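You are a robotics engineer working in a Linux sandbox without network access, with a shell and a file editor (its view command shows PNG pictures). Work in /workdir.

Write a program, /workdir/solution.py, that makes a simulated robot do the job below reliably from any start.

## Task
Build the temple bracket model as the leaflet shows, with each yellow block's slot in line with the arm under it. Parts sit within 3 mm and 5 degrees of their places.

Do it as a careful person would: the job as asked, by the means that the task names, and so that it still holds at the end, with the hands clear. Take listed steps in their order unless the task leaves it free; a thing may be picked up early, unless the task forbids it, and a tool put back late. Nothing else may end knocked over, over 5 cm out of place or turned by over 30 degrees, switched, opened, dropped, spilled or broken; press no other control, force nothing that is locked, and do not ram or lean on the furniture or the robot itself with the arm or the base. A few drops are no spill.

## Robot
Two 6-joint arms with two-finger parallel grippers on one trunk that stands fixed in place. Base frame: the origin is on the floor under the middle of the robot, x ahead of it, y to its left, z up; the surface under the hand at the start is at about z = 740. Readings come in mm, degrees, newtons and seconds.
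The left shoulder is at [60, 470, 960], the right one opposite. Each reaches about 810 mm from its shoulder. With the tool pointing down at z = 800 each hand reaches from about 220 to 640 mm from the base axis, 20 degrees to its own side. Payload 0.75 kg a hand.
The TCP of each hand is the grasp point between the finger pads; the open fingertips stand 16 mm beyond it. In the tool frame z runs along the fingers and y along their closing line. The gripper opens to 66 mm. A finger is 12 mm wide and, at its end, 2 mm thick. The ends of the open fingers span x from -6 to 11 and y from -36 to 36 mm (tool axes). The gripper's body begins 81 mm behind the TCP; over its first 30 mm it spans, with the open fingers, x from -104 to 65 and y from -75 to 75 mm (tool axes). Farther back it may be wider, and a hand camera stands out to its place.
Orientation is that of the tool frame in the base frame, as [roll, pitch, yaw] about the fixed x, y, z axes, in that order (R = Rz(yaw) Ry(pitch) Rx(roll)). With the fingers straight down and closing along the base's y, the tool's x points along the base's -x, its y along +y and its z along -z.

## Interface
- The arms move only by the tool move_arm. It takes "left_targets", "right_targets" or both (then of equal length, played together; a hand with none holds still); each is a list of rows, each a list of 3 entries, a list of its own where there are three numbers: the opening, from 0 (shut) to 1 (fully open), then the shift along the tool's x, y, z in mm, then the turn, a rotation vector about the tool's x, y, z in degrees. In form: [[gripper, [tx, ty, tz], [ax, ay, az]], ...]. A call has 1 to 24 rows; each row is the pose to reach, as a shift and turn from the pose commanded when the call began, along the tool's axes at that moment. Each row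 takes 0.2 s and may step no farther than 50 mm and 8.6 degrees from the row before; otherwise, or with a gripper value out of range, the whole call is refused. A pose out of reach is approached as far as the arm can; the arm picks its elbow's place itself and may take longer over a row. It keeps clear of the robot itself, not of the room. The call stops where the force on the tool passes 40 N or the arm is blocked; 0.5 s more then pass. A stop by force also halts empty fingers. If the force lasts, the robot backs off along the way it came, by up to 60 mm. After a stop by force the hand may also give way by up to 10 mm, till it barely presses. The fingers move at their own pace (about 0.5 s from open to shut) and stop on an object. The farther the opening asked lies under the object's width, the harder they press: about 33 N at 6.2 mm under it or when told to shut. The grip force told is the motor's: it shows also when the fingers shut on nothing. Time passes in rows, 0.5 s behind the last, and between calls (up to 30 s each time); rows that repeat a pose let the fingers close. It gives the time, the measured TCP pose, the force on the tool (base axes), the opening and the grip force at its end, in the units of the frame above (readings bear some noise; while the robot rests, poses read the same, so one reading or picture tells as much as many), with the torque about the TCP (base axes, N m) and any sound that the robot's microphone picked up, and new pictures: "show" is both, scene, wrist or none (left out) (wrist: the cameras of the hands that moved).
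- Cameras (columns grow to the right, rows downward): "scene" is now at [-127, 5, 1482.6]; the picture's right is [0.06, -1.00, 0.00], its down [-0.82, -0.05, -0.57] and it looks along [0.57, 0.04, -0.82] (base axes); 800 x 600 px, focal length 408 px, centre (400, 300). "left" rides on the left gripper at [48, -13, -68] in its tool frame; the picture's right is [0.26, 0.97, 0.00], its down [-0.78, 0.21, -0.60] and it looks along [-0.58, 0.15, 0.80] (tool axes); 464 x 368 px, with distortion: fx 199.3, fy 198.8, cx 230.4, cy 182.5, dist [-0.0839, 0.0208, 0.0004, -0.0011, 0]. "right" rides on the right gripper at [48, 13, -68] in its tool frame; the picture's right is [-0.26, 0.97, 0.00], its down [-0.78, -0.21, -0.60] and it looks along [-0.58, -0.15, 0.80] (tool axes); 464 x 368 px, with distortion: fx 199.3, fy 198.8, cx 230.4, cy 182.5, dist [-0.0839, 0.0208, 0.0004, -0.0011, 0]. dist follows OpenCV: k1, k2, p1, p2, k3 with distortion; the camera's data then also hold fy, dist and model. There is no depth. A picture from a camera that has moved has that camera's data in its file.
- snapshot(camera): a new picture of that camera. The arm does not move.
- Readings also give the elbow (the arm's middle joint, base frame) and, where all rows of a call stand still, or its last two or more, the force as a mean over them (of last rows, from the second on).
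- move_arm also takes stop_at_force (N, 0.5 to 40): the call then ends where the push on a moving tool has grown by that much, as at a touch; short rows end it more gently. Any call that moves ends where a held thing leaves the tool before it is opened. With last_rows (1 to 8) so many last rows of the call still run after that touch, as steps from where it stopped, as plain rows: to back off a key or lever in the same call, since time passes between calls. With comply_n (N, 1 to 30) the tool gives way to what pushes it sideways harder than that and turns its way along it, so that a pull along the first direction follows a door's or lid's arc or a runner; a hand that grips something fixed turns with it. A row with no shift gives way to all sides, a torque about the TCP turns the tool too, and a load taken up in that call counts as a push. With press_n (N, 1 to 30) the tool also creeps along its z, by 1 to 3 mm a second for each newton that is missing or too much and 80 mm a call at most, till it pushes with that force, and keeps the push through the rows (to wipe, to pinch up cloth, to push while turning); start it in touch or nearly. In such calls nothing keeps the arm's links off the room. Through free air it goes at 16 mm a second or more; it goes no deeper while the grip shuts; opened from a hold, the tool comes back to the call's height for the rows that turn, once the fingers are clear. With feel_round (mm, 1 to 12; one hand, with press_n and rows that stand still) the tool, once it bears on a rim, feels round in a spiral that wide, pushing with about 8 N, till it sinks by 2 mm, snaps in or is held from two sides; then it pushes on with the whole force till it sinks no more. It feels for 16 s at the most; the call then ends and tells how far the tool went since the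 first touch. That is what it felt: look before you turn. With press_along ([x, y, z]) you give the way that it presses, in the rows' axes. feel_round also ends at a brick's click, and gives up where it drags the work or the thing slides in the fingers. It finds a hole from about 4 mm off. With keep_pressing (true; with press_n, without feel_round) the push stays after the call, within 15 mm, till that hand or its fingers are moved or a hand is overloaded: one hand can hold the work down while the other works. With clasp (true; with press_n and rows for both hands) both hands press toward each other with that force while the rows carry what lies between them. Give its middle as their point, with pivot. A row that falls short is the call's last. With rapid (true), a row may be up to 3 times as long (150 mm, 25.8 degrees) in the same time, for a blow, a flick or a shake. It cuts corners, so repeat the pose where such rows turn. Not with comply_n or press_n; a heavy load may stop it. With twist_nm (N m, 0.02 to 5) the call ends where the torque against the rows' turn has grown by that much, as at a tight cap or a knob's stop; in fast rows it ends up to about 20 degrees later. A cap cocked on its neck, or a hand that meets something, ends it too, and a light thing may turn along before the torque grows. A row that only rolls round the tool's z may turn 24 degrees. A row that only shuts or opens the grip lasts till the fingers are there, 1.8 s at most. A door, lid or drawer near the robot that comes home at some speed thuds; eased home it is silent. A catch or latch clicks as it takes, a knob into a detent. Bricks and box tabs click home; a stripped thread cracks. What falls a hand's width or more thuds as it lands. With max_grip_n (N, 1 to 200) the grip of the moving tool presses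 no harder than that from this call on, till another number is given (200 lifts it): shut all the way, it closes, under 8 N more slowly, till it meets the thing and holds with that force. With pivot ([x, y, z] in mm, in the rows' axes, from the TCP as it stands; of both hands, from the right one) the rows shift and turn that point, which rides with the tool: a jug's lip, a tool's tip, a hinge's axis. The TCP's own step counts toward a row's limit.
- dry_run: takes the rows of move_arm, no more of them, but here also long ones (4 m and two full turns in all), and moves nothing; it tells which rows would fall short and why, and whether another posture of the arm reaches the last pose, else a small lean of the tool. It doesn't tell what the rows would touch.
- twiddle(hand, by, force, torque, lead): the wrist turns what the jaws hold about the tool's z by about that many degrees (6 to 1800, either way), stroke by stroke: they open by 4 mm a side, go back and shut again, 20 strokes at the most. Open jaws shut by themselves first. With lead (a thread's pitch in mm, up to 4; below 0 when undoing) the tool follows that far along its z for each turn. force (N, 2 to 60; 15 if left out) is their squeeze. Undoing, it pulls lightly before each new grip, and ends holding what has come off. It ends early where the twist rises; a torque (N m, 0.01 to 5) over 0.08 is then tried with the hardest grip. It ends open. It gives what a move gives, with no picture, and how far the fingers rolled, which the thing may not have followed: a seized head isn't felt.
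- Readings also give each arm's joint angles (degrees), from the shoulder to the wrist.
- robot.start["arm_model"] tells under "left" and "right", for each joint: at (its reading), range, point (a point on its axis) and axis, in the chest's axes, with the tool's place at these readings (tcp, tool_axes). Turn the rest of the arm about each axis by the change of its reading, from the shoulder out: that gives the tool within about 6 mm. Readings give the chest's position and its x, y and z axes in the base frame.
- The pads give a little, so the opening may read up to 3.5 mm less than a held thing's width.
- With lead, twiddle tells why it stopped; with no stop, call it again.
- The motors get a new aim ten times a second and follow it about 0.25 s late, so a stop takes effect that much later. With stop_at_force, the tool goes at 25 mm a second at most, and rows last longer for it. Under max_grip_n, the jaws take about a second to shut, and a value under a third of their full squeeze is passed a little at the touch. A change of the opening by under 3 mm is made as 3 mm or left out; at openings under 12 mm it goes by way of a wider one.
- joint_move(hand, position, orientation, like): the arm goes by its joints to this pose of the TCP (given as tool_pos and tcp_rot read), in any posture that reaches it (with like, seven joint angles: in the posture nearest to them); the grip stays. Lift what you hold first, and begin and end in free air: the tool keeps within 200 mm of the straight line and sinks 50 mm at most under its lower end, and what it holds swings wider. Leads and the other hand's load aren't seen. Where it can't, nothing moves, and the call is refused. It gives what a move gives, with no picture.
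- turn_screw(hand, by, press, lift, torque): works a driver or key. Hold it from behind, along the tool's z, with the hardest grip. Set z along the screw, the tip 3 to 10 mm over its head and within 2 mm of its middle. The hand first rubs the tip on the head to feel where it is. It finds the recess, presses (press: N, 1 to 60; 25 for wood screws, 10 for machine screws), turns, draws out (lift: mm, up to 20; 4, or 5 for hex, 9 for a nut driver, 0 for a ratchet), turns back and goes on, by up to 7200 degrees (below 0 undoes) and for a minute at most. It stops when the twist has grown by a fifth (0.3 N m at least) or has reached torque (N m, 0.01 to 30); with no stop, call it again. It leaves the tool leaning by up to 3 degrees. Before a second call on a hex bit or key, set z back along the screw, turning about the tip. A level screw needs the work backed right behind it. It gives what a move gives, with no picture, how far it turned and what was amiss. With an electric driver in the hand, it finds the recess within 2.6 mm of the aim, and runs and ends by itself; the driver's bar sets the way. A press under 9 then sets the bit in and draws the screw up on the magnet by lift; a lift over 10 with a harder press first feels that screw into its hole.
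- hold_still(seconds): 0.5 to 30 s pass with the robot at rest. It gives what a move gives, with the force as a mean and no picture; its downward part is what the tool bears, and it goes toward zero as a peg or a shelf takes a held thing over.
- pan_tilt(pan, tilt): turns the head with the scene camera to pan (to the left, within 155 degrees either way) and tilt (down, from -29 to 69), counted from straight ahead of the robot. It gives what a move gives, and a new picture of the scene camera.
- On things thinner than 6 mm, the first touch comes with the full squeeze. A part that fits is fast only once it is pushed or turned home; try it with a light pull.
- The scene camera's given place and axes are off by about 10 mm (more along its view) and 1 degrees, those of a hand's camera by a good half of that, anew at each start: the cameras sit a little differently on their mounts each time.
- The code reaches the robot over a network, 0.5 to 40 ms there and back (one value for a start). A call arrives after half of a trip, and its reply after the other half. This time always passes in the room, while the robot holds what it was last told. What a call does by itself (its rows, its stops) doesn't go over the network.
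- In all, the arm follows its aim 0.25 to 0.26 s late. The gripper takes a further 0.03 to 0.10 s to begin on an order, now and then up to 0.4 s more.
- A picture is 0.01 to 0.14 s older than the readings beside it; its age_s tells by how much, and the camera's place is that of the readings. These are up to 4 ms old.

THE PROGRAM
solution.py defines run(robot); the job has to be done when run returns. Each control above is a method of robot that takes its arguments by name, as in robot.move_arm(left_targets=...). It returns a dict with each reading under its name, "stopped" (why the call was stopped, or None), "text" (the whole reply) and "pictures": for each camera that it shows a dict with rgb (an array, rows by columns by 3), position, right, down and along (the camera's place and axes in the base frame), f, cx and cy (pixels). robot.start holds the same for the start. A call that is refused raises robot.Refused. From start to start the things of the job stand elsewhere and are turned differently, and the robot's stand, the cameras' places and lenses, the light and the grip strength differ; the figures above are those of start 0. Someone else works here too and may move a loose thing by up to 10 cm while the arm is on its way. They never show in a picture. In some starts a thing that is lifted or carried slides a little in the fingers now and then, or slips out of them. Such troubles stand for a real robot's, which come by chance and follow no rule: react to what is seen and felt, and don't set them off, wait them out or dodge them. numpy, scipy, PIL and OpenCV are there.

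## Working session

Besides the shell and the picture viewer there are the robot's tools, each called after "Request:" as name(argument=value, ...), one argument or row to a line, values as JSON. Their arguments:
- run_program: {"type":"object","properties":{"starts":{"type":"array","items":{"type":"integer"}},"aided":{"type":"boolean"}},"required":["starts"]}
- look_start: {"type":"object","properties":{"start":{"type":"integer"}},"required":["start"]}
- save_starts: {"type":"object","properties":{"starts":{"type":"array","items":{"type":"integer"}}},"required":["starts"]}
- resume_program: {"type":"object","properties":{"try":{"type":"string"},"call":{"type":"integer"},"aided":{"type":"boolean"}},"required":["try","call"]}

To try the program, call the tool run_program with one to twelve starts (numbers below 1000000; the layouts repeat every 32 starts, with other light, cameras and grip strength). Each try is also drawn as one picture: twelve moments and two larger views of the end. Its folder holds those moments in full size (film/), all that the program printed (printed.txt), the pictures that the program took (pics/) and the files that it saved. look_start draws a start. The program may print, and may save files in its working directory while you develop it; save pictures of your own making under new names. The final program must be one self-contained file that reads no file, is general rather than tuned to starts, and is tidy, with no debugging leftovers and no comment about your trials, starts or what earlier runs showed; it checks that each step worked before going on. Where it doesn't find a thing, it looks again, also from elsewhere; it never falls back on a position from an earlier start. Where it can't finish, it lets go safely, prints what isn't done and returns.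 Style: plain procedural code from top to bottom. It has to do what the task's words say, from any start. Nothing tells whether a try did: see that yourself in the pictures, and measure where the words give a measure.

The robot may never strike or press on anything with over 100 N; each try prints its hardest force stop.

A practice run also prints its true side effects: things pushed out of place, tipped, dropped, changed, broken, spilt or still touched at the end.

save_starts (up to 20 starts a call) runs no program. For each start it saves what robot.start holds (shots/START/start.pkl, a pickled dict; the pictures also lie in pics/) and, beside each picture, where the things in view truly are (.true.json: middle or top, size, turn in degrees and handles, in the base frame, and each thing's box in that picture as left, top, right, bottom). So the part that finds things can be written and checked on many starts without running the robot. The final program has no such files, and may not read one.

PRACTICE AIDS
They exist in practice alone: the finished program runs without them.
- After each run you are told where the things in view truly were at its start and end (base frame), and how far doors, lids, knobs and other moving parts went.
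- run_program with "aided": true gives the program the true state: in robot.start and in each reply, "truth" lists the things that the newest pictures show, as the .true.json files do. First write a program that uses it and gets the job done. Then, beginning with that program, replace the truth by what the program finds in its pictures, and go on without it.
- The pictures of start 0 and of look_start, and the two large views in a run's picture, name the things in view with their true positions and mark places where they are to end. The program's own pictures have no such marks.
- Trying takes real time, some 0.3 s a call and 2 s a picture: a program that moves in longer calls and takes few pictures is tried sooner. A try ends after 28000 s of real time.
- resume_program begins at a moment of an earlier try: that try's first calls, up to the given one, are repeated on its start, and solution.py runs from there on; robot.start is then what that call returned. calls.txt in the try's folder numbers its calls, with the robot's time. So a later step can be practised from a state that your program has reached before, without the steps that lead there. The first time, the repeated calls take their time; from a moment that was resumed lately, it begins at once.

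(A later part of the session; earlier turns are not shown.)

```bash
cd /workdir && cat src/p1.py
```

```text
# ---------------------------------------------------------------- pictures

COLOURS = ['yellow', 'orange', 'red', 'green', 'blue', 'grey', 'dark', None]
GLARE = 0.15  # what an edge counts for when gloss hides its colour
WOOD = np.array([1, 0.805, 0.535])  # the table's colour in white light
GAINS = {}


def given_camera(picture):
    axes = Rotation.from_matrix(np.c_[picture['right'], picture['down'], picture['along']]).as_matrix()
    return pose(picture['position'], axes)


def camera_of(picture):
    hand = picture['camera']
    return pose_of(hand) @ WORLD[hand]['mount'] if hand in HANDS else given_camera(picture)


def project(picture, points):
    """Pixels of points given in the camera's frame."""
    x, y = (points[..., k] / np.maximum(points[..., 2], 1) for k in (0, 1))
    k1, k2, p1, p2 = picture['dist'][:4]
    r = np.minimum(x * x + y * y, 3)
    scale = 1 + k1 * r + k2 * r * r
    return np.stack([(x * scale + 2 * p1 * x * y + p2 * (r + 2 * x * x)) * picture['f'] + picture['cx'],
                     (y * scale + 2 * p2 * x * y + p1 * (r + 2 * y * y)) * picture['fy'] + picture['cy']], -1)


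def in_frame(picture, pixels):
    return ((pixels > 3) & (pixels < np.array(picture['rgb'].shape[1::-1]) - 4)).all(1)


def rays(picture, pixels):
    matrix = np.array([[picture['f'], 0, picture['cx']], [0, picture['fy'], picture['cy']], [0, 0, 1]], float)
    flat = cv2.undistortPoints(np.array(pixels, float).reshape(-1, 1, 2), matrix, np.array(picture['dist']))[:, 0]
    return np.c_[flat, np.ones(len(flat))]


def on_level(picture, pixels, z):
    """The points at height z that pixels show."""
    camera = camera_of(picture)
    directions = rays(picture, pixels) @ camera[:3, :3].T
    return camera[:3, 3] + directions * (z - camera[2, 3]) / np.minimum(directions[:, 2:], -1e-3)


def sample(image, pixels):
    return cv2.remap(image, pixels[..., 0].astype('f4'), pixels[..., 1].astype('f4'), cv2.INTER_LINEAR,
                     borderMode=cv2.BORDER_REPLICATE)


def prepared(picture, camera):
    """Adds to a picture how well each pixel matches each of the COLOURS, from 0 to 1."""
    def above(value, limit, width=0.08):
        return np.clip((value - limit) / width + 0.5, 0, 1)

    image = (picture['rgb'] * GAINS.get(camera, 1)).astype('f4')
    r, g, b = cv2.split(cv2.GaussianBlur(image, (0, 0), 0.7))
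    bright = np.maximum(np.maximum(r, g), b) + 10
    red, warm = (r - g) / bright, (g - b) / bright
    matches = [above(warm, 0.40) * above(red, -0.05) * above(-red, -0.36),
               above(red, 0.32) * above(warm, 0.12) * above(-warm, -0.46),
               above(red, 0.16) * above(np.minimum(0.4 * red, 0.15) - warm, 0),
               above(-red, 0.09) * above(warm, 0.02),
               above(-warm, 0.13),
               above(-red - warm, -0.24) * above(red, -0.12) * above(warm, -0.13),
               above(-bright / np.median(bright[:130]), -0.62, 0.15),
               np.zeros_like(bright)]
    return {'fy': picture['f'], 'dist': np.zeros(5), **picture, 'camera': camera, 'image': image,
            'matches': np.array(matches, 'f4')}


def balanced(picture):
    """Learns a camera's colour cast from a picture that shows much of the table, and takes it out."""
    points = apply(inverse(camera_of(picture)), list(itertools.product(range(280, 680, 8), range(-400, 400, 8), [TABLE])))
    pixels = project(picture, points[points[:, 2] > length(points) / 2])
    colours = sample(picture['rgb'], pixels[None, in_frame(picture, pixels)])[0] + 1.0
    wood = colours[(colours[:, 0] > np.maximum(1.25 * colours[:, 2], 80)) & (colours[:, 0] < 252)]
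    if len(wood) > 50:
        GAINS[picture['camera']] = WOOD * np.median(wood[:, :1] / wood, 0)
    return prepared(picture, picture['camera'])


def snapshot(robot, camera):
    return prepared(robot.snapshot(camera=camera)['pictures'][camera], camera)


def seen_bodies(picture, leading=()):
    """All bodies in the camera's frame, those of the named things first."""
    names = list(leading) + [name for name in things() if name not in leading]
    bodies = bodies_of(names)
    for hand in HANDS:
        if hand != picture['camera']:
            bodies += hand_bodies(hand)
        elif 'fingertips' not in names:
            bodies += hand_bodies(hand)[:2]
    to_camera = inverse(camera_of(picture))
    return [(shape, to_camera @ T) for shape, T in bodies]


def cast(bodies, directions):
    """Depth, body number and face normal of what each ray meets first."""
    depth, who = np.full(len(directions), 1e4), np.full(len(directions), -1)
    normal = np.zeros((len(directions), 3))
    unit = directions / length(directions)[:, None]
    for number, (shape, T) in enumerate(bodies):
        middle = apply(T, shape['middle'])
        beside = middle @ middle - shape['radius'] ** 2
        near = np.nonzero(unit @ middle > np.sqrt(beside))[0] if beside > 0 else np.arange(len(unit))
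        origin, local = inverse(T)[:3, 3], T[:3, :3].T @ directions[near].T + 1e-9
        low, high = (shape['low'] - origin)[:, None] / local, (shape['high'] - origin)[:, None] / local
        inside = np.minimum(low, high).max(0) < np.maximum(low, high).min(0)
        near, local = near[inside], local[:, inside]
        for faces in shape['planes'] if len(near) else ():
            rate = faces[:, :3] @ local
            meets = -(faces[:, :3] @ origin + faces[:, 3])[:, None] / rate
            entries = np.where(rate < 0, meets, -1e9)
            entry = entries.max(0)
            hit = (entry < np.where(rate > 0, meets, 1e9).min(0)) & (entry > 1) & (entry < depth[near])
            depth[near[hit]], who[near[hit]] = entry[hit], number
            normal[near[hit]] = faces[entries[:, hit].argmax(0), :3] @ T[:3, :3].T
    return depth, who, normal


def render(picture, bodies, step):
    """For every `step`th pixel, the number of the body that it shows, or -1."""
    rows, columns = picture['image'].shape[:2]
    grid = np.stack(np.meshgrid(np.arange(0, columns, step), np.arange(0, rows, step)), -1)
    return cast(bodies, rays(picture, grid))[1].reshape(grid.shape[:2])


def silhouette(picture, shape, T):
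    """A mask of the shape at pose T in the camera's frame."""
    mask = np.zeros(picture['image'].shape[:2], 'u1')
    for piece in shape['pieces']:
        outline = cv2.convexHull(project(picture, apply(T, piece)).clip(-4000, 4000).astype('f4'))
        cv2.fillConvexPoly(mask, (outline * 16).astype('i4'), 1, shift=4)
    return mask


def visible_edges(picture, bodies, count):
    """Points on the edges of the first `count` bodies that the picture should show, with the colours beside them.

    An edge that runs close to another one is trusted less.
    """
    samples = []
    for number, (shape, T) in enumerate(bodies[:count]):
        facing = (shape['normals'] * (inverse(T)[:3, 3] - shape['points'])[:, None]).sum(2) > 0
        sharp = shape['normals'].prod(1).sum(1) < 0.9
        points, along = apply(T, shape['points']), shape['along'] @ T[:3, :3].T
        depth = np.maximum(points[:, 2:], 1)
        tangent = (along - points / depth * along[:, 2:])[:, :2]
        keep = (((facing[:, 0] != facing[:, 1]) | (sharp & facing[:, 0]))
                & (shape['rank'] * depth[:, 0] < 100 * length(tangent)) & (depth[:, 0] > 20)
                & in_frame(picture, project(picture, points)))
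        samples.append(np.c_[points, along, tangent, np.full(len(points), number)][keep])
    points, along, tangent, owner = np.split(np.vstack(samples), (3, 6, 8), 1)
    owner = owner[:, 0].astype(int)
    across = np.c_[-tangent[:, 1], tangent[:, 0], 0 * owner] / length(tangent)[:, None] / picture['f']
    beside = np.vstack([points / points[:, 2:] + pixels * across for pixels in (-0.03, 0.03, -2.2, 2.2)])
    depth, who, normal = (a.reshape((4, len(points)) + a.shape[1:]) for a in cast(bodies, beside))
    behind = depth[:2] - points[:, 2]
    real = ((behind.min(0) > -0.4) & ((abs(behind) < 0.6) & (who[:2] == owner)).any(0)
            & ((who[0] != who[1]) | ((normal[0] * normal[1]).sum(1) < 0.9) | (behind.max(0) > 2)))
    colour = np.array([COLOURS.index(shape['colour']) for shape, _ in bodies] + [len(COLOURS) - 1])[who]
    outline = (colour[0] != colour[1]) & (colour[2:] == colour[:2]).all(0)
    plain = ((who[2:] == who[:2]) & (((normal[2:] * normal[:2]).sum(2) > 0.9) | (who[:2] < 0))).all(0)
    keep = real & (outline | plain)
    return points[keep], along[keep], owner[keep], colour[:2, keep], outline[keep], np.where(plain, 1, 0.2)[keep]


def find_edges(picture, pixels, across, colour, outline, reach):
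    """How far across each expected edge the picture has one, how clear that is, and how well its colours fit."""
    steps = np.arange(-reach - 3, reach + 3.01, 0.5)
    line = pixels[:, None] + steps[None, :, None] * across[:, None]
    sideways = across[:, None, ::-1] * (1, -1)
    profile = sum(sample(picture['image'], line + k * sideways) for k in (-1.3, 0, 1.3)) / 3
    slope = length(profile[:, 7:-5] - profile[:, 5:-7] + profile[:, 8:-4] - profile[:, 4:-8]) / 2
    steps = steps[6:-6]
    match = np.zeros((2,) + line.shape[:2], 'f4')
    for side in (0, 1):
        for number in np.unique(colour[side]):
            match[side, colour[side] == number] = sample(picture['matches'][number], line[colour[side] == number])
    before, after = match[:, :, 2:-10], match[:, :, 10:-2]
    unknown = (colour == len(COLOURS) - 1)[:, :, None]
    border = (np.where(unknown[0], 1, before[0] * (1 - 0.8 * after[0]))
              * np.where(unknown[1], 1, after[1] * (1 - 0.8 * before[1])))
    fitting = np.where(outline[:, None], border, before[0] * after[1])
    peak = np.pad((slope[:, 1:-1] >= slope[:, 2:]) & (slope[:, 1:-1] > slope[:, :-2]), ((0, 0), (1, 1)))
    score = peak * (GLARE + fitting) * slope / (slope + 25) * np.exp(-0.7 * (steps / reach) ** 2)
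    each, best = np.arange(len(pixels)), score.argmax(1).clip(1, len(steps) - 2)
    a, b, c = (slope[each, best + k] for k in (-1, 0, 1))
    offset = steps[best] + np.clip(0.25 * (a - c) / np.minimum(a - 2 * b + c, -1e-6), -0.3, 0.3)
    return offset, (score.max(1) > 0) * b * b / (b * b + 14 ** 2), fitting[each, best]


def coarse_shift(picture, names, step=3):
    """By how many pixels the named things have to slide to cover their colours best."""
    bodies = seen_bodies(picture, names)
    who = render(picture, bodies[:len(names)], step)
    fingers = [body for body in bodies if body[0] is SHAPES['finger +'] or body[0] is SHAPES['finger -']]
    hidden = render(picture, fingers, step) >= 0
    margin = (36 if WORLD[picture['camera']]['known'] else 75) // step
    total = -0.1 * (who >= 0).sum() * (np.mgrid[-margin:margin + 1, -margin:margin + 1] ** 2).sum(0) / margin ** 2
    for colour in {shape['colour'] for shape, _ in bodies[:len(names)]}:
        mask = np.isin(who, [k for k in range(len(names)) if bodies[k][0]['colour'] == colour]).astype('f4')
        match = np.where(hidden, 0.4, picture['matches'][COLOURS.index(colour)][::step, ::step]).astype('f4')
        total += cv2.matchTemplate(np.pad(match, margin, constant_values=0.4),
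                                   1.6 * mask - 0.6 * cv2.dilate(mask, np.ones((5, 5))), cv2.TM_CCORR)
    return step * (np.array(np.unravel_index(total.argmax(), total.shape))[::-1] - margin)


def likeliest_slip(picture, name):
    """The pose at which a part's edges meet most of the picture's, when it slides along the pads or the level."""
    shape, T = WORLD[name]['shape'], pose_of(name)
    points, along, *_, trust = visible_edges(picture, seen_bodies(picture, [name]), 1)
    if not len(points):
        return T
    to_right, to_bottom = np.gradient(cv2.GaussianBlur(picture['image'], (0, 0), 0.8), axis=(1, 0))
    coloured = GLARE + cv2.dilate(picture['matches'][COLOURS.index(shape['colour'])], np.ones((7, 7)))
    slopes = [length(to_bottom * np.cos(a) - to_right * np.sin(a)) for a in np.arange(8) * np.pi / 8]
    edges = np.pad([cv2.GaussianBlur(coloured * s / (s + 5), (0, 0), 1.3) for s in slopes], ((0, 0), (1, 1), (1, 1)))
    tangent = project(picture, points + 0.05 * along) - project(picture, points)
    direction = np.round(np.arctan2(tangent[:, 1], tangent[:, 0]) * 8 / np.pi).astype(int) % 8
    carrier = WORLD[name]['on']
    plane = pose_of(carrier) @ pose(turn=(90, 0, 0)) if carrier in HANDS else pose(T[:3, 3])
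    to_camera = inverse(camera_of(picture)) @ plane
    points = apply(inverse(to_camera), points)
    shifts = np.array([(x, y, 0) for x, y in itertools.product(np.arange(-9, 9.1, 0.75), repeat=2)])
    options = []
    for turn in np.arange(-8, 9) * (1.5 if carrier in HANDS or shape['radius'] < 50 else 0.6):
        slipped = apply(to_camera, apply(yawed(turn), points) + shifts[:, None])
        u, v = (project(picture, slipped.astype('f4')) + 1.5).astype(int).clip(0, np.array(edges.shape[:0:-1]) - 1).T
        score = trust @ edges[direction[:, None], v, u] * (1 - length(shifts) / 400 - abs(turn) / 400)
        options.append((score.max(), pose(shifts[score.argmax()], (0, 0, turn))))
    return plane @ max(options, key=first)[1] @ inverse(plane) @ T


# ---------------------------------------------------------------- fitting the map to pictures

def edge_terms(picture, names, reach, slid):
    """For each named thing: how its edges' pixels follow its motion, how far they are off, and their weights."""
    points, along, owner, colour, outline, trust = visible_edges(picture, seen_bodies(picture, names), len(names))
    if not len(points):
        return []
    pixels = project(picture, points)
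    tangent = project(picture, points + 0.05 * along) - pixels
    across = tangent[:, ::-1] * (-1, 1) / length(tangent)[:, None]
    if slid:
        offset = np.isin(owner, [names.index(name) for name in slid]) * (across @ coarse_shift(picture, slid))
        clear = fitting = np.isin(owner, [names.index(name) for name in slid]) * 1.0
    else:
        offset, clear, fitting = find_edges(picture, pixels, across, colour, outline, reach)
    camera = camera_of(picture)
    rate = np.stack([((project(picture, points + 0.02 * axis) - pixels) * across).sum(1) / 0.02
                     for axis in np.eye(3)], 1) @ camera[:3, :3].T
    rate = np.c_[rate, np.radians(np.cross(apply(camera, points), rate))]
    weight = clear * np.maximum(fitting, GLARE) * (trust if reach <= 3 else outline)
    counts = outline * trust * np.array([np.ones(len(clear)), np.maximum(clear * fitting > 0.08, 0.7 * (clear > 0.35))])
    return [(name, picture['camera'], rate[mine], offset[mine], weight[mine], counts[:, mine])
            for name, mine in zip(names, owner == np.arange(len(names))[:, None]) if mine.any()]


def adjust(pictures, names, reaches, slid=(), still=False):
    """Shifts the named things, what carries them and the hands till their edges lie on those in the pictures.

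    With `slid`, the first round slides those things onto their colours; with `still`, only the named things
    move. It returns for each thing how many outline points were expected, which share of them was found and
    the weight of all edges that agree, and for each hand the doubt that is left.
    """
    nodes = names if still else list(dict.fromkeys(
        n for name in [picture['camera'] for picture in pictures] + names for n in lineage(name)))
    sizes = [len(WORLD[name]['offset']) for name in nodes]
    span = {name: slice(end - size, end) for name, size, end in zip(nodes, sizes, np.cumsum(sizes))}
    motion = {name: np.zeros((6, sum(sizes))) for name in nodes + list(HANDS)}
    for name, size in zip(nodes, sizes):
        back = inverse(pose_of(name))
        own = np.array([as_vector(pose_of(name, 0.01 * unit) @ back) / 0.01 for unit in np.eye(size)]).T
        for rider in nodes:
            if name in lineage(rider):
                motion[rider][:, span[name]] = own
    prior = block_diag(*[np.linalg.inv(WORLD[name]['doubt']) for name in nodes])
    for reach in reaches:
        terms = [term for picture in pictures for term in edge_terms(picture, names, reach, slid)]
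        offsets = np.concatenate([WORLD[name]['offset'] for name in nodes])
        step = np.zeros(len(offsets))
        for narrowing in (3, 4.5, 6, 7.5):
            scale = max(0.4, reach / narrowing)
            stiffness, pull = prior.copy(), -prior @ offsets
            for name, camera, rate, offset, weight, _ in terms:
                A = motion[name] - motion[camera]
                miss = 0 if slid else offset - rate @ (A @ step)
                weighted = rate.T * (0.2 * weight / scale ** 2 / (1 + (miss / scale) ** 2) ** 1.5)
                stiffness += A.T @ (weighted @ rate) @ A
                pull += A.T @ (weighted @ offset)
            step = np.linalg.solve(stiffness, pull)
        for name in nodes:
            WORLD[name]['offset'] = WORLD[name]['offset'] + step[span[name]]
        slid = ()
    tally = {name: np.zeros(3) for name in names}
    for name, camera, rate, offset, weight, (expected, found) in terms:
        close = abs(offset - rate @ ((motion[name] - motion[camera]) @ step)) < 0.9
        tally[name] += expected.sum(), found[close].sum(), weight[close].sum()
    doubt = np.linalg.inv(stiffness)
    return ({name: dict(expected=n, share=found / max(n, 1), support=total) for name, (n, found, total) in tally.items()},
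            {name: doubt[span[name], span[name]] for name in nodes if name in HANDS})


def offsets_now():
    return {name: thing['offset'].copy() for name, thing in WORLD.items()}


def restore(offsets):
    for name in offsets.keys() & WORLD.keys():
        WORLD[name]['offset'] = offsets[name].copy()


def in_view(pictures):
    """The coloured things whose middle is near enough to one of the cameras and in front of it."""
    cameras = [inverse(camera_of(picture)) for picture in pictures]
    names = []
    for name in things():
        shape = WORLD[name]['shape']
        middles = [apply(camera @ pose_of(name), shape['middle']) for camera in cameras]
        if shape['colour'] and any(length(m) < 450 and m[2] + shape['radius'] > 0.55 * length(m) for m in middles):
            names.append(name)
    return names


def agrees(report, name, share=0.6):
    return name in report and report[name]['expected'] >= 12 and report[name]['share'] >= share


def track(picture, name):
    """Fits one part alone, from where it is thought to be and from where it may have slipped to. On the table, a
    block may also have its slot the other way, and a part that doesn't fit at all may lean on something."""
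    def fitted(home, offset, doubt, reaches=(3, 3, 2)):
        thing.update(home=home, offset=offset, doubt=doubt)
        report = adjust([picture], [name], reaches, still=True)[0][name]
        return report['support'] * (report['share'] > 0.45), report['share'], home, thing['offset'], doubt

    thing = WORLD[name]
    home, offset, doubt = thing['home'], thing['offset'], thing['doubt']
    slipped = as_vector(inverse(pose_of(thing['on']) @ home) @ likeliest_slip(picture, name))
    starts = [(1.02, home, offset), (1, home, slipped)]
    if thing['kind'] == 'block' and thing['on'] is None and is_upright(home):
        starts.append((0.85, pose_of(name) @ yawed(90), np.zeros(6)))
    fits = [(1, (0, 0, home, offset, doubt))] + [(bonus, fitted(T, shift, doubt)) for bonus, T, shift in starts]
    best = max(fits, key=lambda entry: entry[0] * entry[1][0])[1]
    if thing['on'] is None and best[1] < 0.6:
        leaning = max((fitted(home, shift, np.diag(LEANING_PLAY ** 2), (14, 9, 6, 4, 3, 2)) for shift in (offset, slipped)),
                      key=first)
        best = leaning if leaning[1] > 0.78 else best
    thing['home'], thing['offset'], thing['doubt'] = best[2:]
    if thing['on'] is None or thing['on'] in HANDS:
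        accept_offset(name)


def accept_offset(name):
    """A loose or held part is from now on expected where it was fitted; flat on the table, if it is nearly so."""
    thing = WORLD[name]
    thing.update(home=thing['home'] @ as_pose(thing['offset']), offset=np.zeros(6))
    if thing['on'] is None and within(thing['home'], levelled(thing['kind'], thing['home']), (1, 3, 4)):
        thing['home'] = levelled(thing['kind'], thing['home'])


def explain(pictures, suspect=None):
    """Fits all that is in view. Where things don't agree with the pictures, it searches wider."""
    names = in_view(pictures)
    if not names:
        return {}
    carried = [name for name in names if WORLD[name]['on'] == pictures[0]['camera']]
    loose = [name for name in names if name in loose_parts()]
    for name in carried:
        track(pictures[0], name)
    kept = offsets_now()
    report, doubts = adjust(pictures, names, (9, 5, 3, 2))
    for group in ([name for name in names if name not in carried], [suspect] * (suspect in names)):
        if sum((report[name]['share'] - 0.7) * report[name]['expected'] for name in group) < 0:
            narrow = offsets_now()
            restore({name: kept[name] for name in group})
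            second = adjust(pictures, names, (6, 12, 8, 5, 3, 2), group)
            if sum(r['support'] for r in second[0].values()) > 3 + sum(r['support'] for r in report.values()):
                report, doubts = second
            else:
                restore(narrow)
    strays = [name for name in names if name == suspect
              or name in loose and report[name]['expected'] > 40 and report[name]['share'] < 0.7]
    for name in strays:
        track(pictures[0], name)
    if strays:
        report, doubts = adjust(pictures, names, (3, 2))
    if not any(agrees(report, name) for name in names if name not in carried):
        restore({name: offset for name, offset in kept.items() if name not in carried})
        doubts = {}
    for hand, doubt in doubts.items():
        state = WORLD[hand]
        state.update(error=state['error'] + state['offset'], offset=np.zeros(15),
                     doubt=doubt + np.diag(np.r_[np.zeros(9), 0.1 * TOOL_PLAY ** 2]))
    for name in carried + loose:
        WORLD[name]['offset'] = WORLD[name]['offset'] * (report[name]['share'] > 0.5)
        accept_offset(name)
    return report


def look(robot, hands, suspect=None):
    return explain([snapshot(robot, hand) for hand in hands], suspect)
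```

```bash
cd /workdir && cat src/p2.py src/p3.py
```

```text
# ---------------------------------------------------------------- moving the hands

ARM_PLAY = np.array([2.5, 1.5, 1.5, 2.5, 2.5, 3, 25, 25, 4])
TOOL_PLAY = np.array([1.5, 1.5, 1.5, 0.6, 0.6, 0.6])
JERK = np.array([0.09, 0.17, 0.2, 0.05, 0.05, 0.25])
FULL_OPENING = 66.0


class Setback(Exception):
    """A step didn't go as planned."""


def read_tool(reply, hand):
    return pose(reply[hand + '_tool_pos'],
                Rotation.from_euler('xyz', reply[hand + '_tcp_rot'], degrees=True).as_matrix())


def enter_hand(hand, start):
    WORLD[hand] = dict(shoulder=np.array([60, 470 if hand == 'left' else -470, 960]), on=None,
                       error=np.zeros(15), offset=np.zeros(15), doubt=np.diag(np.r_[ARM_PLAY, TOOL_PLAY] ** 2),
                       mount=inverse(read_tool(start, hand)) @ given_camera(start['pictures'][hand]),
                       width=start[hand + '_grip_width'], opening=FULL_OPENING, command=None, known=False,
                       lag=np.zeros((2, 6)))
    WORLD[hand]['joints'] = backward(hand, read_tool(start, hand))


def take_readings(reply):
    """The farther an arm has moved, the less is known of its errors."""
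    for hand in HANDS:
        state = WORLD[hand]
        joints = backward(hand, read_tool(reply, hand))
        kept = np.exp(-length(joints - state['joints']) / 25)
        fade = np.r_[np.ones(9), np.full(6, kept)]
        state.update(joints=joints, width=reply[hand + '_grip_width'], error=state['error'] * fade,
                     doubt=state['doubt'] * np.outer(fade, fade)
                     + np.diag((1 - kept ** 2) * np.r_[0.1 * ARM_PLAY[:6], 0, 0, 0, TOOL_PLAY] ** 2))


def between(start, end, shift, turn):
    """Poses on the straight way to `end`, at most `shift` and `turn` apart."""
    step = as_vector(inverse(start) @ end)
    count = int(max(length(step[:3]) / shift, length(step[3:]) / turn)) + 1
    return [start @ as_pose(step * k / count) for k in range(1, count + 1)]


def command_for(hand, joints, way):
    """The command that leaves the joints at these readings, when each turns up (1), down (-1) or not at all (0)."""
    reach = length(forearm_pose(hand, joints)[:2, 3] - WORLD[hand]['shoulder'][:2])
    up, down = WORLD[hand]['lag'] + [(-0.27, reach / 1150, 0.12, -0.1, -0.05, -0.3),
                                     (0.27, reach / 243, 0.95, 0.15, 0.15, 0.25)]
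    return forward(hand, joints - (up + down) / 2 - way * (up - down) / 2)


def renew_command(robot, hand):
    """Rows count from the pose commanded last. Where that isn't known, this commands the present one anew."""
    state = WORLD[hand]
    state['command'] = command_for(hand, state['joints'], 0)
    angles = Rotation.from_matrix(state['command'][:3, :3]).as_euler('xyz', degrees=True)
    try:
        take_readings(robot.joint_move(hand=hand, position=state['command'][:3, 3].tolist(), orientation=angles.tolist()))
    except robot.Refused:
        pass


def follow(robot, hand, route, free=True):
    """Runs an arm through a list of joint readings. In free air, what it falls short by tells its lag."""
    state = WORLD[hand]
    if state['command'] is None:
        renew_command(robot, hand)
    commands, at, way = [state['command']], state['joints'], np.zeros(6)
    for joints in route:
        turns = abs(joints - at) > JERK / 2
        at, way = np.where(turns, joints, at), np.where(turns, np.sign(joints - at), way)
        commands += between(commands[-1], command_for(hand, at, way), 45, 7)
    for k in range(1, len(commands), 16):
        send(robot, hand, commands[k:k + 16])
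    if free and abs(state['joints'] - at).max() > 2:
        state['command'] = None
    elif free:
        state['lag'] += 0.3 * np.array([way > 0, way < 0]) * (state['joints'] - at).clip(-0.6, 0.6)
        state['lag'] = state['lag'].clip(-0.8, 0.8)


def send(robot, hand, commands):
    state = WORLD[hand]
    steps = [as_vector(inverse(state['command']) @ command) for command in commands]
    rows = [[state['opening'] / FULL_OPENING, step[:3].tolist(), step[3:].tolist()] for step in steps]
    reply = robot.move_arm(**{hand + '_targets': rows})
    take_readings(reply)
    state['command'] = None if reply['stopped'] else commands[-1]
    for name in held_by(hand):
        if state['width'] < 0.6 * grip_width(WORLD[name]['kind'], inverse(WORLD[name]['home'])):
            del WORLD[name]
            raise Setback(f'the {name} has slipped out of the fingers')
    if reply['stopped']:
        raise Setback(f'the {hand} arm was stopped ({reply["stopped"]})')


def set_fingers(robot, hand, opening):
    WORLD[hand]['opening'] = min(opening, FULL_OPENING)
    if WORLD[hand]['command'] is None:
        renew_command(robot, hand)
    send(robot, hand, [WORLD[hand]['command']] * 3)


def glide(robot, hand, T):
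    follow(robot, hand, [joints_for(hand, step) for step in between(pose_of(hand), T, 10, 4)])


def nudge(robot, name, goal, slack, free=True):
    """Makes a small move of a hand or of the part in it. `slack` is the error that is bearable: sideways, in
    height and in angle. Joints start with a jerk, so only those turn whose help is worth it."""
    hand = lineage(name)[-1]
    T, joints, scale = pose_of(name), WORLD[hand]['joints'], np.repeat(slack, (2, 1, 3))
    carried = inverse(pose_of(hand)) @ T
    effect = np.array([offset_from(T, true_tool(hand, joints + 0.1 * unit) @ carried) / 0.1 / scale
                       for unit in np.eye(6)]).T
    wanted = offset_from(T, goal) / scale
    options = []
    for used in itertools.product((0, 1), repeat=6):
        turns = np.linalg.solve((effect * used).T @ (effect * used) + 0.05 * np.eye(6), (effect * used).T @ wanted)
        options.append((((effect @ turns - wanted) ** 2).sum() + ((effect * used * JERK) ** 2).sum(), turns))
    follow(robot, hand, [joints + min(options, key=first)[1]], free)


def settle(robot, name, goal, slack, tries=8):
    """Brings a hand, or the part in it, close to the goal by the arm's readings."""
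    hand = lineage(name)[-1]
    if not within(pose_of(name), goal, (8, 10, 5)):
        glide(robot, hand, goal @ inverse(pose_of(name)) @ pose_of(hand))
    for _ in range(tries):
        if within(pose_of(name), goal, slack):
            break
        nudge(robot, name, goal, slack)
    if not within(pose_of(name), goal, np.add(slack, (3, 4, 2))):
        raise Setback(f'the {hand} hand does not get to its place')


def pulled_in(hand, T):
    """T, drawn level toward the shoulder as far as the arm's length asks."""
    wrist = apply(T, (0, 0, -WRIST)) - WORLD[hand]['shoulder'] - WORLD[hand]['error'][6:9]
    excess = max(0, length(wrist[:2]) - np.sqrt(max(596 ** 2 - wrist[2] ** 2, 0)))
    return pose(np.r_[-excess * wrist[:2] / length(wrist[:2]), 0]) @ T


def route_through(hand, stations):
    """Joint readings along the stations, close enough together for the hand to move 25 mm at most."""
    route = [WORLD[hand]['joints']]
    for station in stations:
        start, end = route[-1], joints_for(hand, station)
        count = int(max(length(end - start) / 6, length(station[:3, 3] - true_tool(hand, start)[:3, 3]) / 22)) + 1
        route += [start + (end - start) * k / count for k in range(1, count + 1)]
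    return route[1:]


def surroundings(hand):
    return bodies_of(name for name in things() if name not in held_by(hand)) + hand_bodies(other_hand(hand))


def room_at(hand, T, obstacles):
    """How close the hand and its load would come to the obstacles with the tool at T, up to 30 mm."""
    load = [(WORLD[name]['shape'], T @ WORLD[name]['home']) for name in held_by(hand)]
    return gap(hand_bodies(hand, T, max(WORLD[hand]['width'], WORLD[hand]['opening'])) + load, obstacles, 30)


def ways(hand, start, goal):
    """Lists of stations that lead to the goal: directly, then ever higher, then swerving toward the robot."""
    yield [goal]
    exits, entries = ([[T], [T, T @ pose((0, 0, -70))], [T, pose((-90, 0, 0)) @ T]] for T in (start, goal))
    for swerve, rise, out, back in itertools.product((0, 40, 140), (0, 40, 80, 130, 190, 250), exits, entries):
        level = max(out[-1][2, 3], back[-1][2, 3]) + rise
        top = [pulled_in(hand, raised(T, level - T[2, 3])) for T in (out[-1], back[-1])]
        if swerve:
            turn = true_tool(hand, (joints_for(hand, top[0]) + joints_for(hand, top[1])) / 2)[:3, :3]
            top.insert(1, pose((top[0][:3, 3] + top[1][:3, 3]) / 2 - (swerve, 0, 0), turn))
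        yield out[1:] + top + back[::-1]


def travel(robot, hand, goal):
    """Takes the hand and its load to `goal` by the first way that keeps clear of everything, or by the clearest."""
    start, obstacles = pose_of(hand), surroundings(hand)
    outline = np.vstack([HAND_OUTLINE] + [apply(WORLD[name]['home'], WORLD[name]['shape']['skin']) for name in held_by(hand)])
    ends = [(T[:3, 3], room_at(hand, T, obstacles)) for T in (start, goal)]
    least, best = 0.7, None
    for stations in ways(hand, start, goal):
        if least == 0 or any(strain(hand, station) == np.inf for station in stations[:-1]):
            continue
        route, shortfall = route_through(hand, stations), 0
        for joints in route:
            T = true_tool(hand, joints)
            wanted = min(30, *(room + 0.25 * length(T[:3, 3] - end) - 3 for end, room in ends))
            shortfall = max(shortfall, meets_trunk(hand, joints, outline),
                            (wanted - room_at(hand, T, obstacles)) / (max(wanted, 0) + 3))
            if shortfall >= least:
                break
        else:
            least, best = shortfall, route
    if best is None:
        raise Setback(f'the {hand} hand has no free way')
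    follow(robot, hand, best)


def withdraw(robot, hand):
    """Moves a hand up a little, or back along its fingers where that leaves clearly more room."""
    start, obstacles = pose_of(hand), surroundings(hand)
    up, back = pulled_in(hand, raised(start, 38)), start @ pose((0, 0, -38))
    room = [np.mean([room_at(hand, T, obstacles) for T in between(start, end, 8, 5)]) for end in (up, back)]
    glide(robot, hand, back if room[1] > room[0] + 3 and not held_by(hand) else up)


def park(robot, hand):
    goal = pose((230, WORLD[hand]['shoulder'][1], 1010)) @ DOWN
    if length(pose_of(hand)[:3, 3] - goal[:3, 3]) > 40:
        travel(robot, hand, goal)


# ---------------------------------------------------------------- finding things

def find_patch(picture, depth, width, yaws, rim_behind):
    """The front edge's middle of the grey rectangle on the table that stands out best, and how well it does."""
    step, rim = 3, 9
    kernel = np.pad(np.ones((depth // step, width // step), 'f4'), ((rim, rim * rim_behind), (rim, rim)))
    kernel = kernel / kernel.sum() - (1 - kernel) / (1 - kernel).sum()
    grid = np.stack(np.meshgrid(np.arange(-360, 360, step), np.arange(-700, 700, step), 0, indexing='ij'), -1)[:, :, 0]
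    found = []
    for yaw in yaws:
        frame = pose((540, 0, TABLE + 3), (0, 0, yaw))
        pixels = project(picture, apply(inverse(camera_of(picture)) @ frame, grid))
        fit = cv2.matchTemplate(sample(picture['matches'][COLOURS.index('grey')], pixels), kernel, cv2.TM_CCORR)
        row, column = np.unravel_index(fit.argmax(), fit.shape)
        found.append((fit.max(), frame @ pose(grid[row + rim, column + rim] + (-1.5, width / 2 - 1.5, -3))))
    return max(found, key=first)


def unexplained(picture, colour):
    """For each pixel: 1 where it has the colour and no known thing accounts for it, -1 where it speaks against one."""
    match = picture['matches'][COLOURS.index(colour)]
    bodies = [body for body in seen_bodies(picture) if body[0] is not SHAPES['table']]
    who = cv2.resize(render(picture, bodies, 2), match.shape[::-1], interpolation=cv2.INTER_NEAREST)
    claimed = np.array([shape['colour'] in (colour, None) for shape, _ in bodies] + [False], 'u1')[who]
    return np.where(match > 0.5, 1.0 - cv2.dilate(claimed, np.ones((7, 7))), (who >= 0) - 1.0).astype('f4')


def blobs(picture, evidence, farthest=1500):
    """The places on the table where unexplained colour is seen, each with its area in square mm."""
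    count, labels, stats, _ = cv2.connectedComponentsWithStats((evidence > 0).astype('u1'))
    found = []
    for label in np.nonzero(stats[1:, cv2.CC_STAT_AREA] >= 12)[0] + 1:
        points = on_level(picture, np.argwhere(labels == label)[:, ::-1], TABLE + 12)
        distances = apply(inverse(camera_of(picture)), points)[:, 2]
        spot, area = np.average(points, 0, distances ** 3), ((distances / picture['f']) ** 2).sum()
        if 190 < spot[0] < 830 and abs(spot[1]) < 620 and 0 < distances.mean() < farthest and area > 120:
            found.append((spot, area))
    return sorted(found, key=lambda entry: -entry[1])


def cover(picture, evidence, shape, T):
    """Slides a shape over the table to where it covers most of the evidence. Gives the share covered, too."""
    to_camera = inverse(camera_of(picture))
    for reach in (22, 14, 6):
        middle = apply(to_camera @ T, shape['middle'])
        margin = int(np.clip(reach * picture['f'] / max(middle[2], 1), 2, 50))
        mask = silhouette(picture, shape, to_camera @ T)
        x, y, w, h = cv2.boundingRect(mask)
        if not w:
            return 0, 0, T
        window = np.pad(evidence, margin)[y:y + h + 2 * margin, x:x + w + 2 * margin]
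        fit = cv2.matchTemplate(window, mask[y:y + h, x:x + w].astype('f4'), cv2.TM_CCORR)
        shift = np.array(np.unravel_index(fit.argmax(), fit.shape))[::-1] - margin
        before = apply(T, shape['middle'])
        T = pose(on_level(picture, project(picture, middle) + shift, before[2])[0] - before) @ T
    return fit.max(), fit.max() / mask.sum(), T


def likely_poses(picture, evidence, kind, spot, tipped):
    """Poses of a part near a spot, each with the area and the share of it that the evidence covers."""
    shape, poses = SHAPES[kind], []
    pixel = project(picture, apply(inverse(camera_of(picture)), spot))
    for rest in rests(kind)[:None if tipped else 1]:
        for yaw in range(0, 180 if abs(rest[2, 2]) > 0.9 else 360, 15 if shape['radius'] < 55 else 6):
            T = levelled(kind, yawed(yaw) @ rest)
            middle = apply(T, shape['middle'])
            poses.append(cover(picture, evidence, shape, pose(on_level(picture, pixel, middle[2])[0] - middle) @ T) + (kind,))
    return poses


def missing_kinds(colour):
    known = [WORLD[name]['kind'] for name in things()]
    return [kind for kind, count in PARTS.items() if SHAPES[kind]['colour'] == colour and known.count(kind) < count]


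def trial_fit(picture, evidence, kind, T, play):
    """Fits a new part's edges, starting from pose T. Gives the fit's merit, the share of edges found and the pose."""
    name = add_thing(kind, None, T, play)
    report, T = adjust([picture], [name], (5, 3, 3, 2), still=True)[0], pose_of(name)
    del WORLD[name]
    share = report[name]['share'] * agrees(report, name, 0)
    covered = evidence[silhouette(picture, SHAPES[kind], inverse(camera_of(picture)) @ T) > 0].sum()
    return share * covered * (report[name]['support'] + 1) ** 0.1 * (1 + 0.02 * is_upright(T)), share, kind, T


def recognise(picture, evidence, poses, tipped):
    """Tries the likeliest poses of each way to lie, and enters the best one if it fits well and is in full view.
    A fallen part that doesn't fit flat on the table may lean on something."""
    tried = []
    for _, covered, T, kind in sorted(poses, key=first, reverse=True):
        alike = [U for other, U in tried if other == kind and length(U[2, :3] - T[2, :3]) < 0.1]
        if covered > 0.3 and len(alike) < 6 and all(length(as_vector(inverse(T) @ U)[3:]) > 20 for U in alike):
            tried.append((kind, T))
    rounds = [(table_play(8, 15), table_play(3, 5), 0.85 if tipped else 0.72)] + [(LEANING_PLAY, LEANING_PLAY, 0.78)] * tipped
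    for loose, kept, least in rounds if tried else ():
        fits = [trial_fit(picture, evidence, kind, T, loose) for kind, T in tried]
        merit, share, kind, T = max(fits, key=first)
        tried = [fit[2:] for fit in fits if fit[0] >= merit - 0.15 * abs(merit)]
        pixels = project(picture, apply(inverse(camera_of(picture)) @ T, SHAPES[kind]['skin']))
        if share > least and in_frame(picture, pixels).mean() > (0.95 if kind == 'block' else 0.7):
            return accept_offset(add_thing(kind, None, T, kept))


def discover(picture, colours, tipped=False):
    """Enters the missing parts that the picture shows into the map."""
    for colour in colours:
        passed = []
        while missing_kinds(colour):
            evidence = unexplained(picture, colour)
            spots = [spot for spot, _ in blobs(picture, evidence, 300 if picture['camera'] in HANDS else 1500)
                     if all(length(spot - other) > 3 for other in passed)]
            if not spots:
                break
            passed.append(spots[0])
            poses = [entry for kind in missing_kinds(colour)
                     for entry in likely_poses(picture, evidence, kind, spots[0], tipped)]
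            if picture['camera'] in HANDS:
                recognise(picture, evidence, poses, tipped)
            else:
                _, covered, T, kind = max(poses, key=first)
                if covered > 0.4:
                    add_thing(kind, None, T, table_play(3, 5))


def mount_fits(picture):
    """How a hand's camera may truly sit, judged by where it shows the open fingertips, and how well each way fits."""
    mount, fits = WORLD[picture['camera']]['mount'], []
    name = add_thing('fingertips', picture['camera'], np.eye(4), (5, 5, 5, 0.6, 0.6, 0.6), 'fingertips')
    for distance in range(-15, 16, 5):
        WORLD[name]['offset'] = np.r_[distance * mount[:3, 2], 0, 0, 0]
        report = adjust([picture], [name], (6, 12, 8, 5, 3, 2), [name], still=True)[0]
        fits.append((report[name]['share'] * agrees(report, name), inverse(as_pose(WORLD[name]['offset'])) @ mount))
    del WORLD[name]
    return fits


def viewpoints(hands, spot, distance, tilts=(0, 15, 30, 45, 60), more=()):
    """Poses from which a hand's camera shows the spot, the easiest first. They keep clear of the map's things
    and of `more` bodies."""
    obstacles = bodies_of(things()) + list(more)
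    views = []
    for hand, heading, tilt, farther in itertools.product(hands, range(-120, 121, 20), tilts, (0, 50)):
        T = pose(spot, (0, 0, heading)) @ pitched(-tilt) @ DOWN @ pose((0, 0, -distance - farther))
        views.append((strain(hand, T) + ((tilt - tilts[0]) / 50) ** 2 + farther / 50, hand, T))
    for cost, hand, T in sorted(views, key=first):
        if cost < np.inf and gap(hand_bodies(hand, T, FULL_OPENING), obstacles, 35) >= 35:
            to_camera = inverse(T @ WORLD[hand]['mount'])
            seen = apply(to_camera, spot)
            depth = cast([(shape, to_camera @ U) for shape, U in obstacles], seen[None] / seen[2])[0][0]
            if depth > seen[2] - 40:
                yield hand, T


def view(robot, hands, spot, attempt=0, distance=130):
    """Looks at a spot with a hand camera, if one gets there; each further attempt comes from another side."""
    chosen = []
    for hand, T in viewpoints(hands, spot, distance):
        if all(hand != other or length(as_vector(inverse(T) @ U)[3:]) > 35 for other, U in chosen):
            chosen.append((hand, T))
        if len(chosen) > attempt:
            break
    if chosen:
        hand, T = chosen[attempt % len(chosen)]
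        park(robot, other_hand(hand))
        WORLD[hand]['opening'] = FULL_OPENING
        travel(robot, hand, T)
        return snapshot(robot, hand)


def overview(robot, attempt=0):
    """A picture from the head, its centre shifted so that the map lies on it."""
    for hand in HANDS:
        park(robot, hand)
    reply = robot.pan_tilt(pan=(0, 12, -12)[attempt % 3], tilt=(50, 46, 54)[attempt % 3])
    take_readings(reply)
    picture = balanced(prepared(reply['pictures']['scene'], 'scene'))
    total = -1e-3 * (np.mgrid[-15:16, -15:16] ** 2).sum(0)
    for shape, T in seen_bodies(picture):
        if shape['colour']:
            match = np.pad(picture['matches'][COLOURS.index(shape['colour'])], 15)
            total += cv2.matchTemplate(match, silhouette(picture, shape, T).astype('f4'), cv2.TM_CCORR)
    down, right = np.array(np.unravel_index(total.argmax(), total.shape)) - 15
    return {**picture, 'cx': picture['cx'] + right, 'cy': picture['cy'] + down}


def find_fixtures(robot):
    """Finds the leaflet, the base, and the column in its holder."""
    for attempt in range(3):
        picture = overview(robot, attempt)
        leaflet_fit, leaflet = find_patch(picture, 81, 426, range(-44, 45, 2), False)
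        base_fit, base = find_patch(picture, 114, 111, [0], True)
        discover(picture, ['red'])
        if leaflet_fit > 0.4 and base_fit > 0.5 and not missing_kinds('red'):
            add_thing('leaflet', None, leaflet, np.zeros(6), 'leaflet')
            add_thing('base', None, base @ pose((53, 0, 0)), np.zeros(6), 'base')
            x, y = WORLD.pop('column 1')['home'][:2, 3]
            add_thing('holder', None, pose((x - 5, y, TABLE)), (6, 6, 0.1, 0.1, 0.1, 8), 'holder')
            add_thing('column', 'holder', pose((0, 0, HOLDER_TOP - COLUMN_FOOT)), SEAT_PLAY['column'])
            discover(picture, ['blue', 'green', 'orange'])
            return
    raise Setback('the leaflet, the base or the column is not to be seen')


def find_bearings(robot, hand):
    """Learns how the hand's camera sits, and the arm's errors from looks at the base."""
    fits, good = mount_fits(prepared(robot.start['pictures'][hand], hand)), 0
    for attempt in range(8):
        picture = view(robot, [hand], pose_of('base')[:3, 3], attempt, 150)
        if picture is None:
            break
        if not good:
            picture = balanced(picture)
            fits += mount_fits(picture)
            share, WORLD[hand]['mount'] = max(fits, key=first)
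            if share < 0.93 - 0.05 * attempt:
                continue
        if agrees(explain([picture]), 'base'):
            WORLD[hand]['known'] = True
            good += 1
            if good == 2:
                return
    raise Setback(f'the {hand} camera does not recognise the base')


def is_gone(picture, name):
    """Whether a thing's colour is missing at a place that the picture shows well."""
    bodies = seen_bodies(picture, [name])
    pixels = np.argwhere(silhouette(picture, *bodies[0]))[:, ::-1]
    if not len(pixels):
        return False
    seen = pixels[cast(bodies, rays(picture, pixels))[1] == 0]
    match = cv2.dilate(picture['matches'][COLOURS.index(bodies[0][0]['colour'])], np.ones((5, 5)))
    return len(seen) > 0.4 * len(pixels) and match[seen[:, 1], seen[:, 0]].mean() < 0.55


def check_model(robot, scene):
    """Takes out of the map what has left the model. The head's picture raises the doubt, and a close look decides."""
    for name in reversed([name for name in things() if 'base' in lineage(name)[1:]]):
        if name in WORLD and is_gone(scene, name):
            picture = view(robot, HANDS, apply(pose_of(name), WORLD[name]['shape']['middle']))
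            if picture and not agrees(explain([picture], name), name, 0.5) and is_gone(picture, name):
                forget(name)


def find_parts(robot):
    """Brings the map of the loose parts up to date. All stand upright at first; later one may have fallen."""
    later, base = 'sides' in WORLD['table'], pose_of('base')[:3, 3]
    for attempt in range(4):
        scene = overview(robot, attempt)
        for name in loose_parts():
            if is_gone(scene, name):
                del WORLD[name]
        check_model(robot, scene)
        discover(scene, [] if later else ['blue', 'green', 'orange'])
        hidden = [base + (x, y, 10) for x, y in ((110, 0), (60, 130), (60, -130), (-100, 0))] if attempt else []
        for colour in COLOURS[:5]:
            visited = []
            while missing_kinds(colour):
                seen = sorted((spot for spot, _ in blobs(scene, unexplained(scene, colour))), key=lambda s: length(s - base))
                spots = [spot for spot in seen + hidden if all(length(spot - other) > 30 for other in visited)]
                if not spots:
                    break
                visited.append(spots[0])
                picture = view(robot, HANDS, spots[0], attempt)
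                if picture:
                    explain([picture])
                    discover(picture, [colour], later)
        if not any(missing_kinds(colour) for colour in COLOURS[:5]):
            break
    footprints = [apply(T, shape['skin'])[:, :2] for shape, T in bodies_of(things()) if shape['colour']]
    WORLD['table'].setdefault('sides', ConvexHull(np.vstack(footprints)).equations)
```

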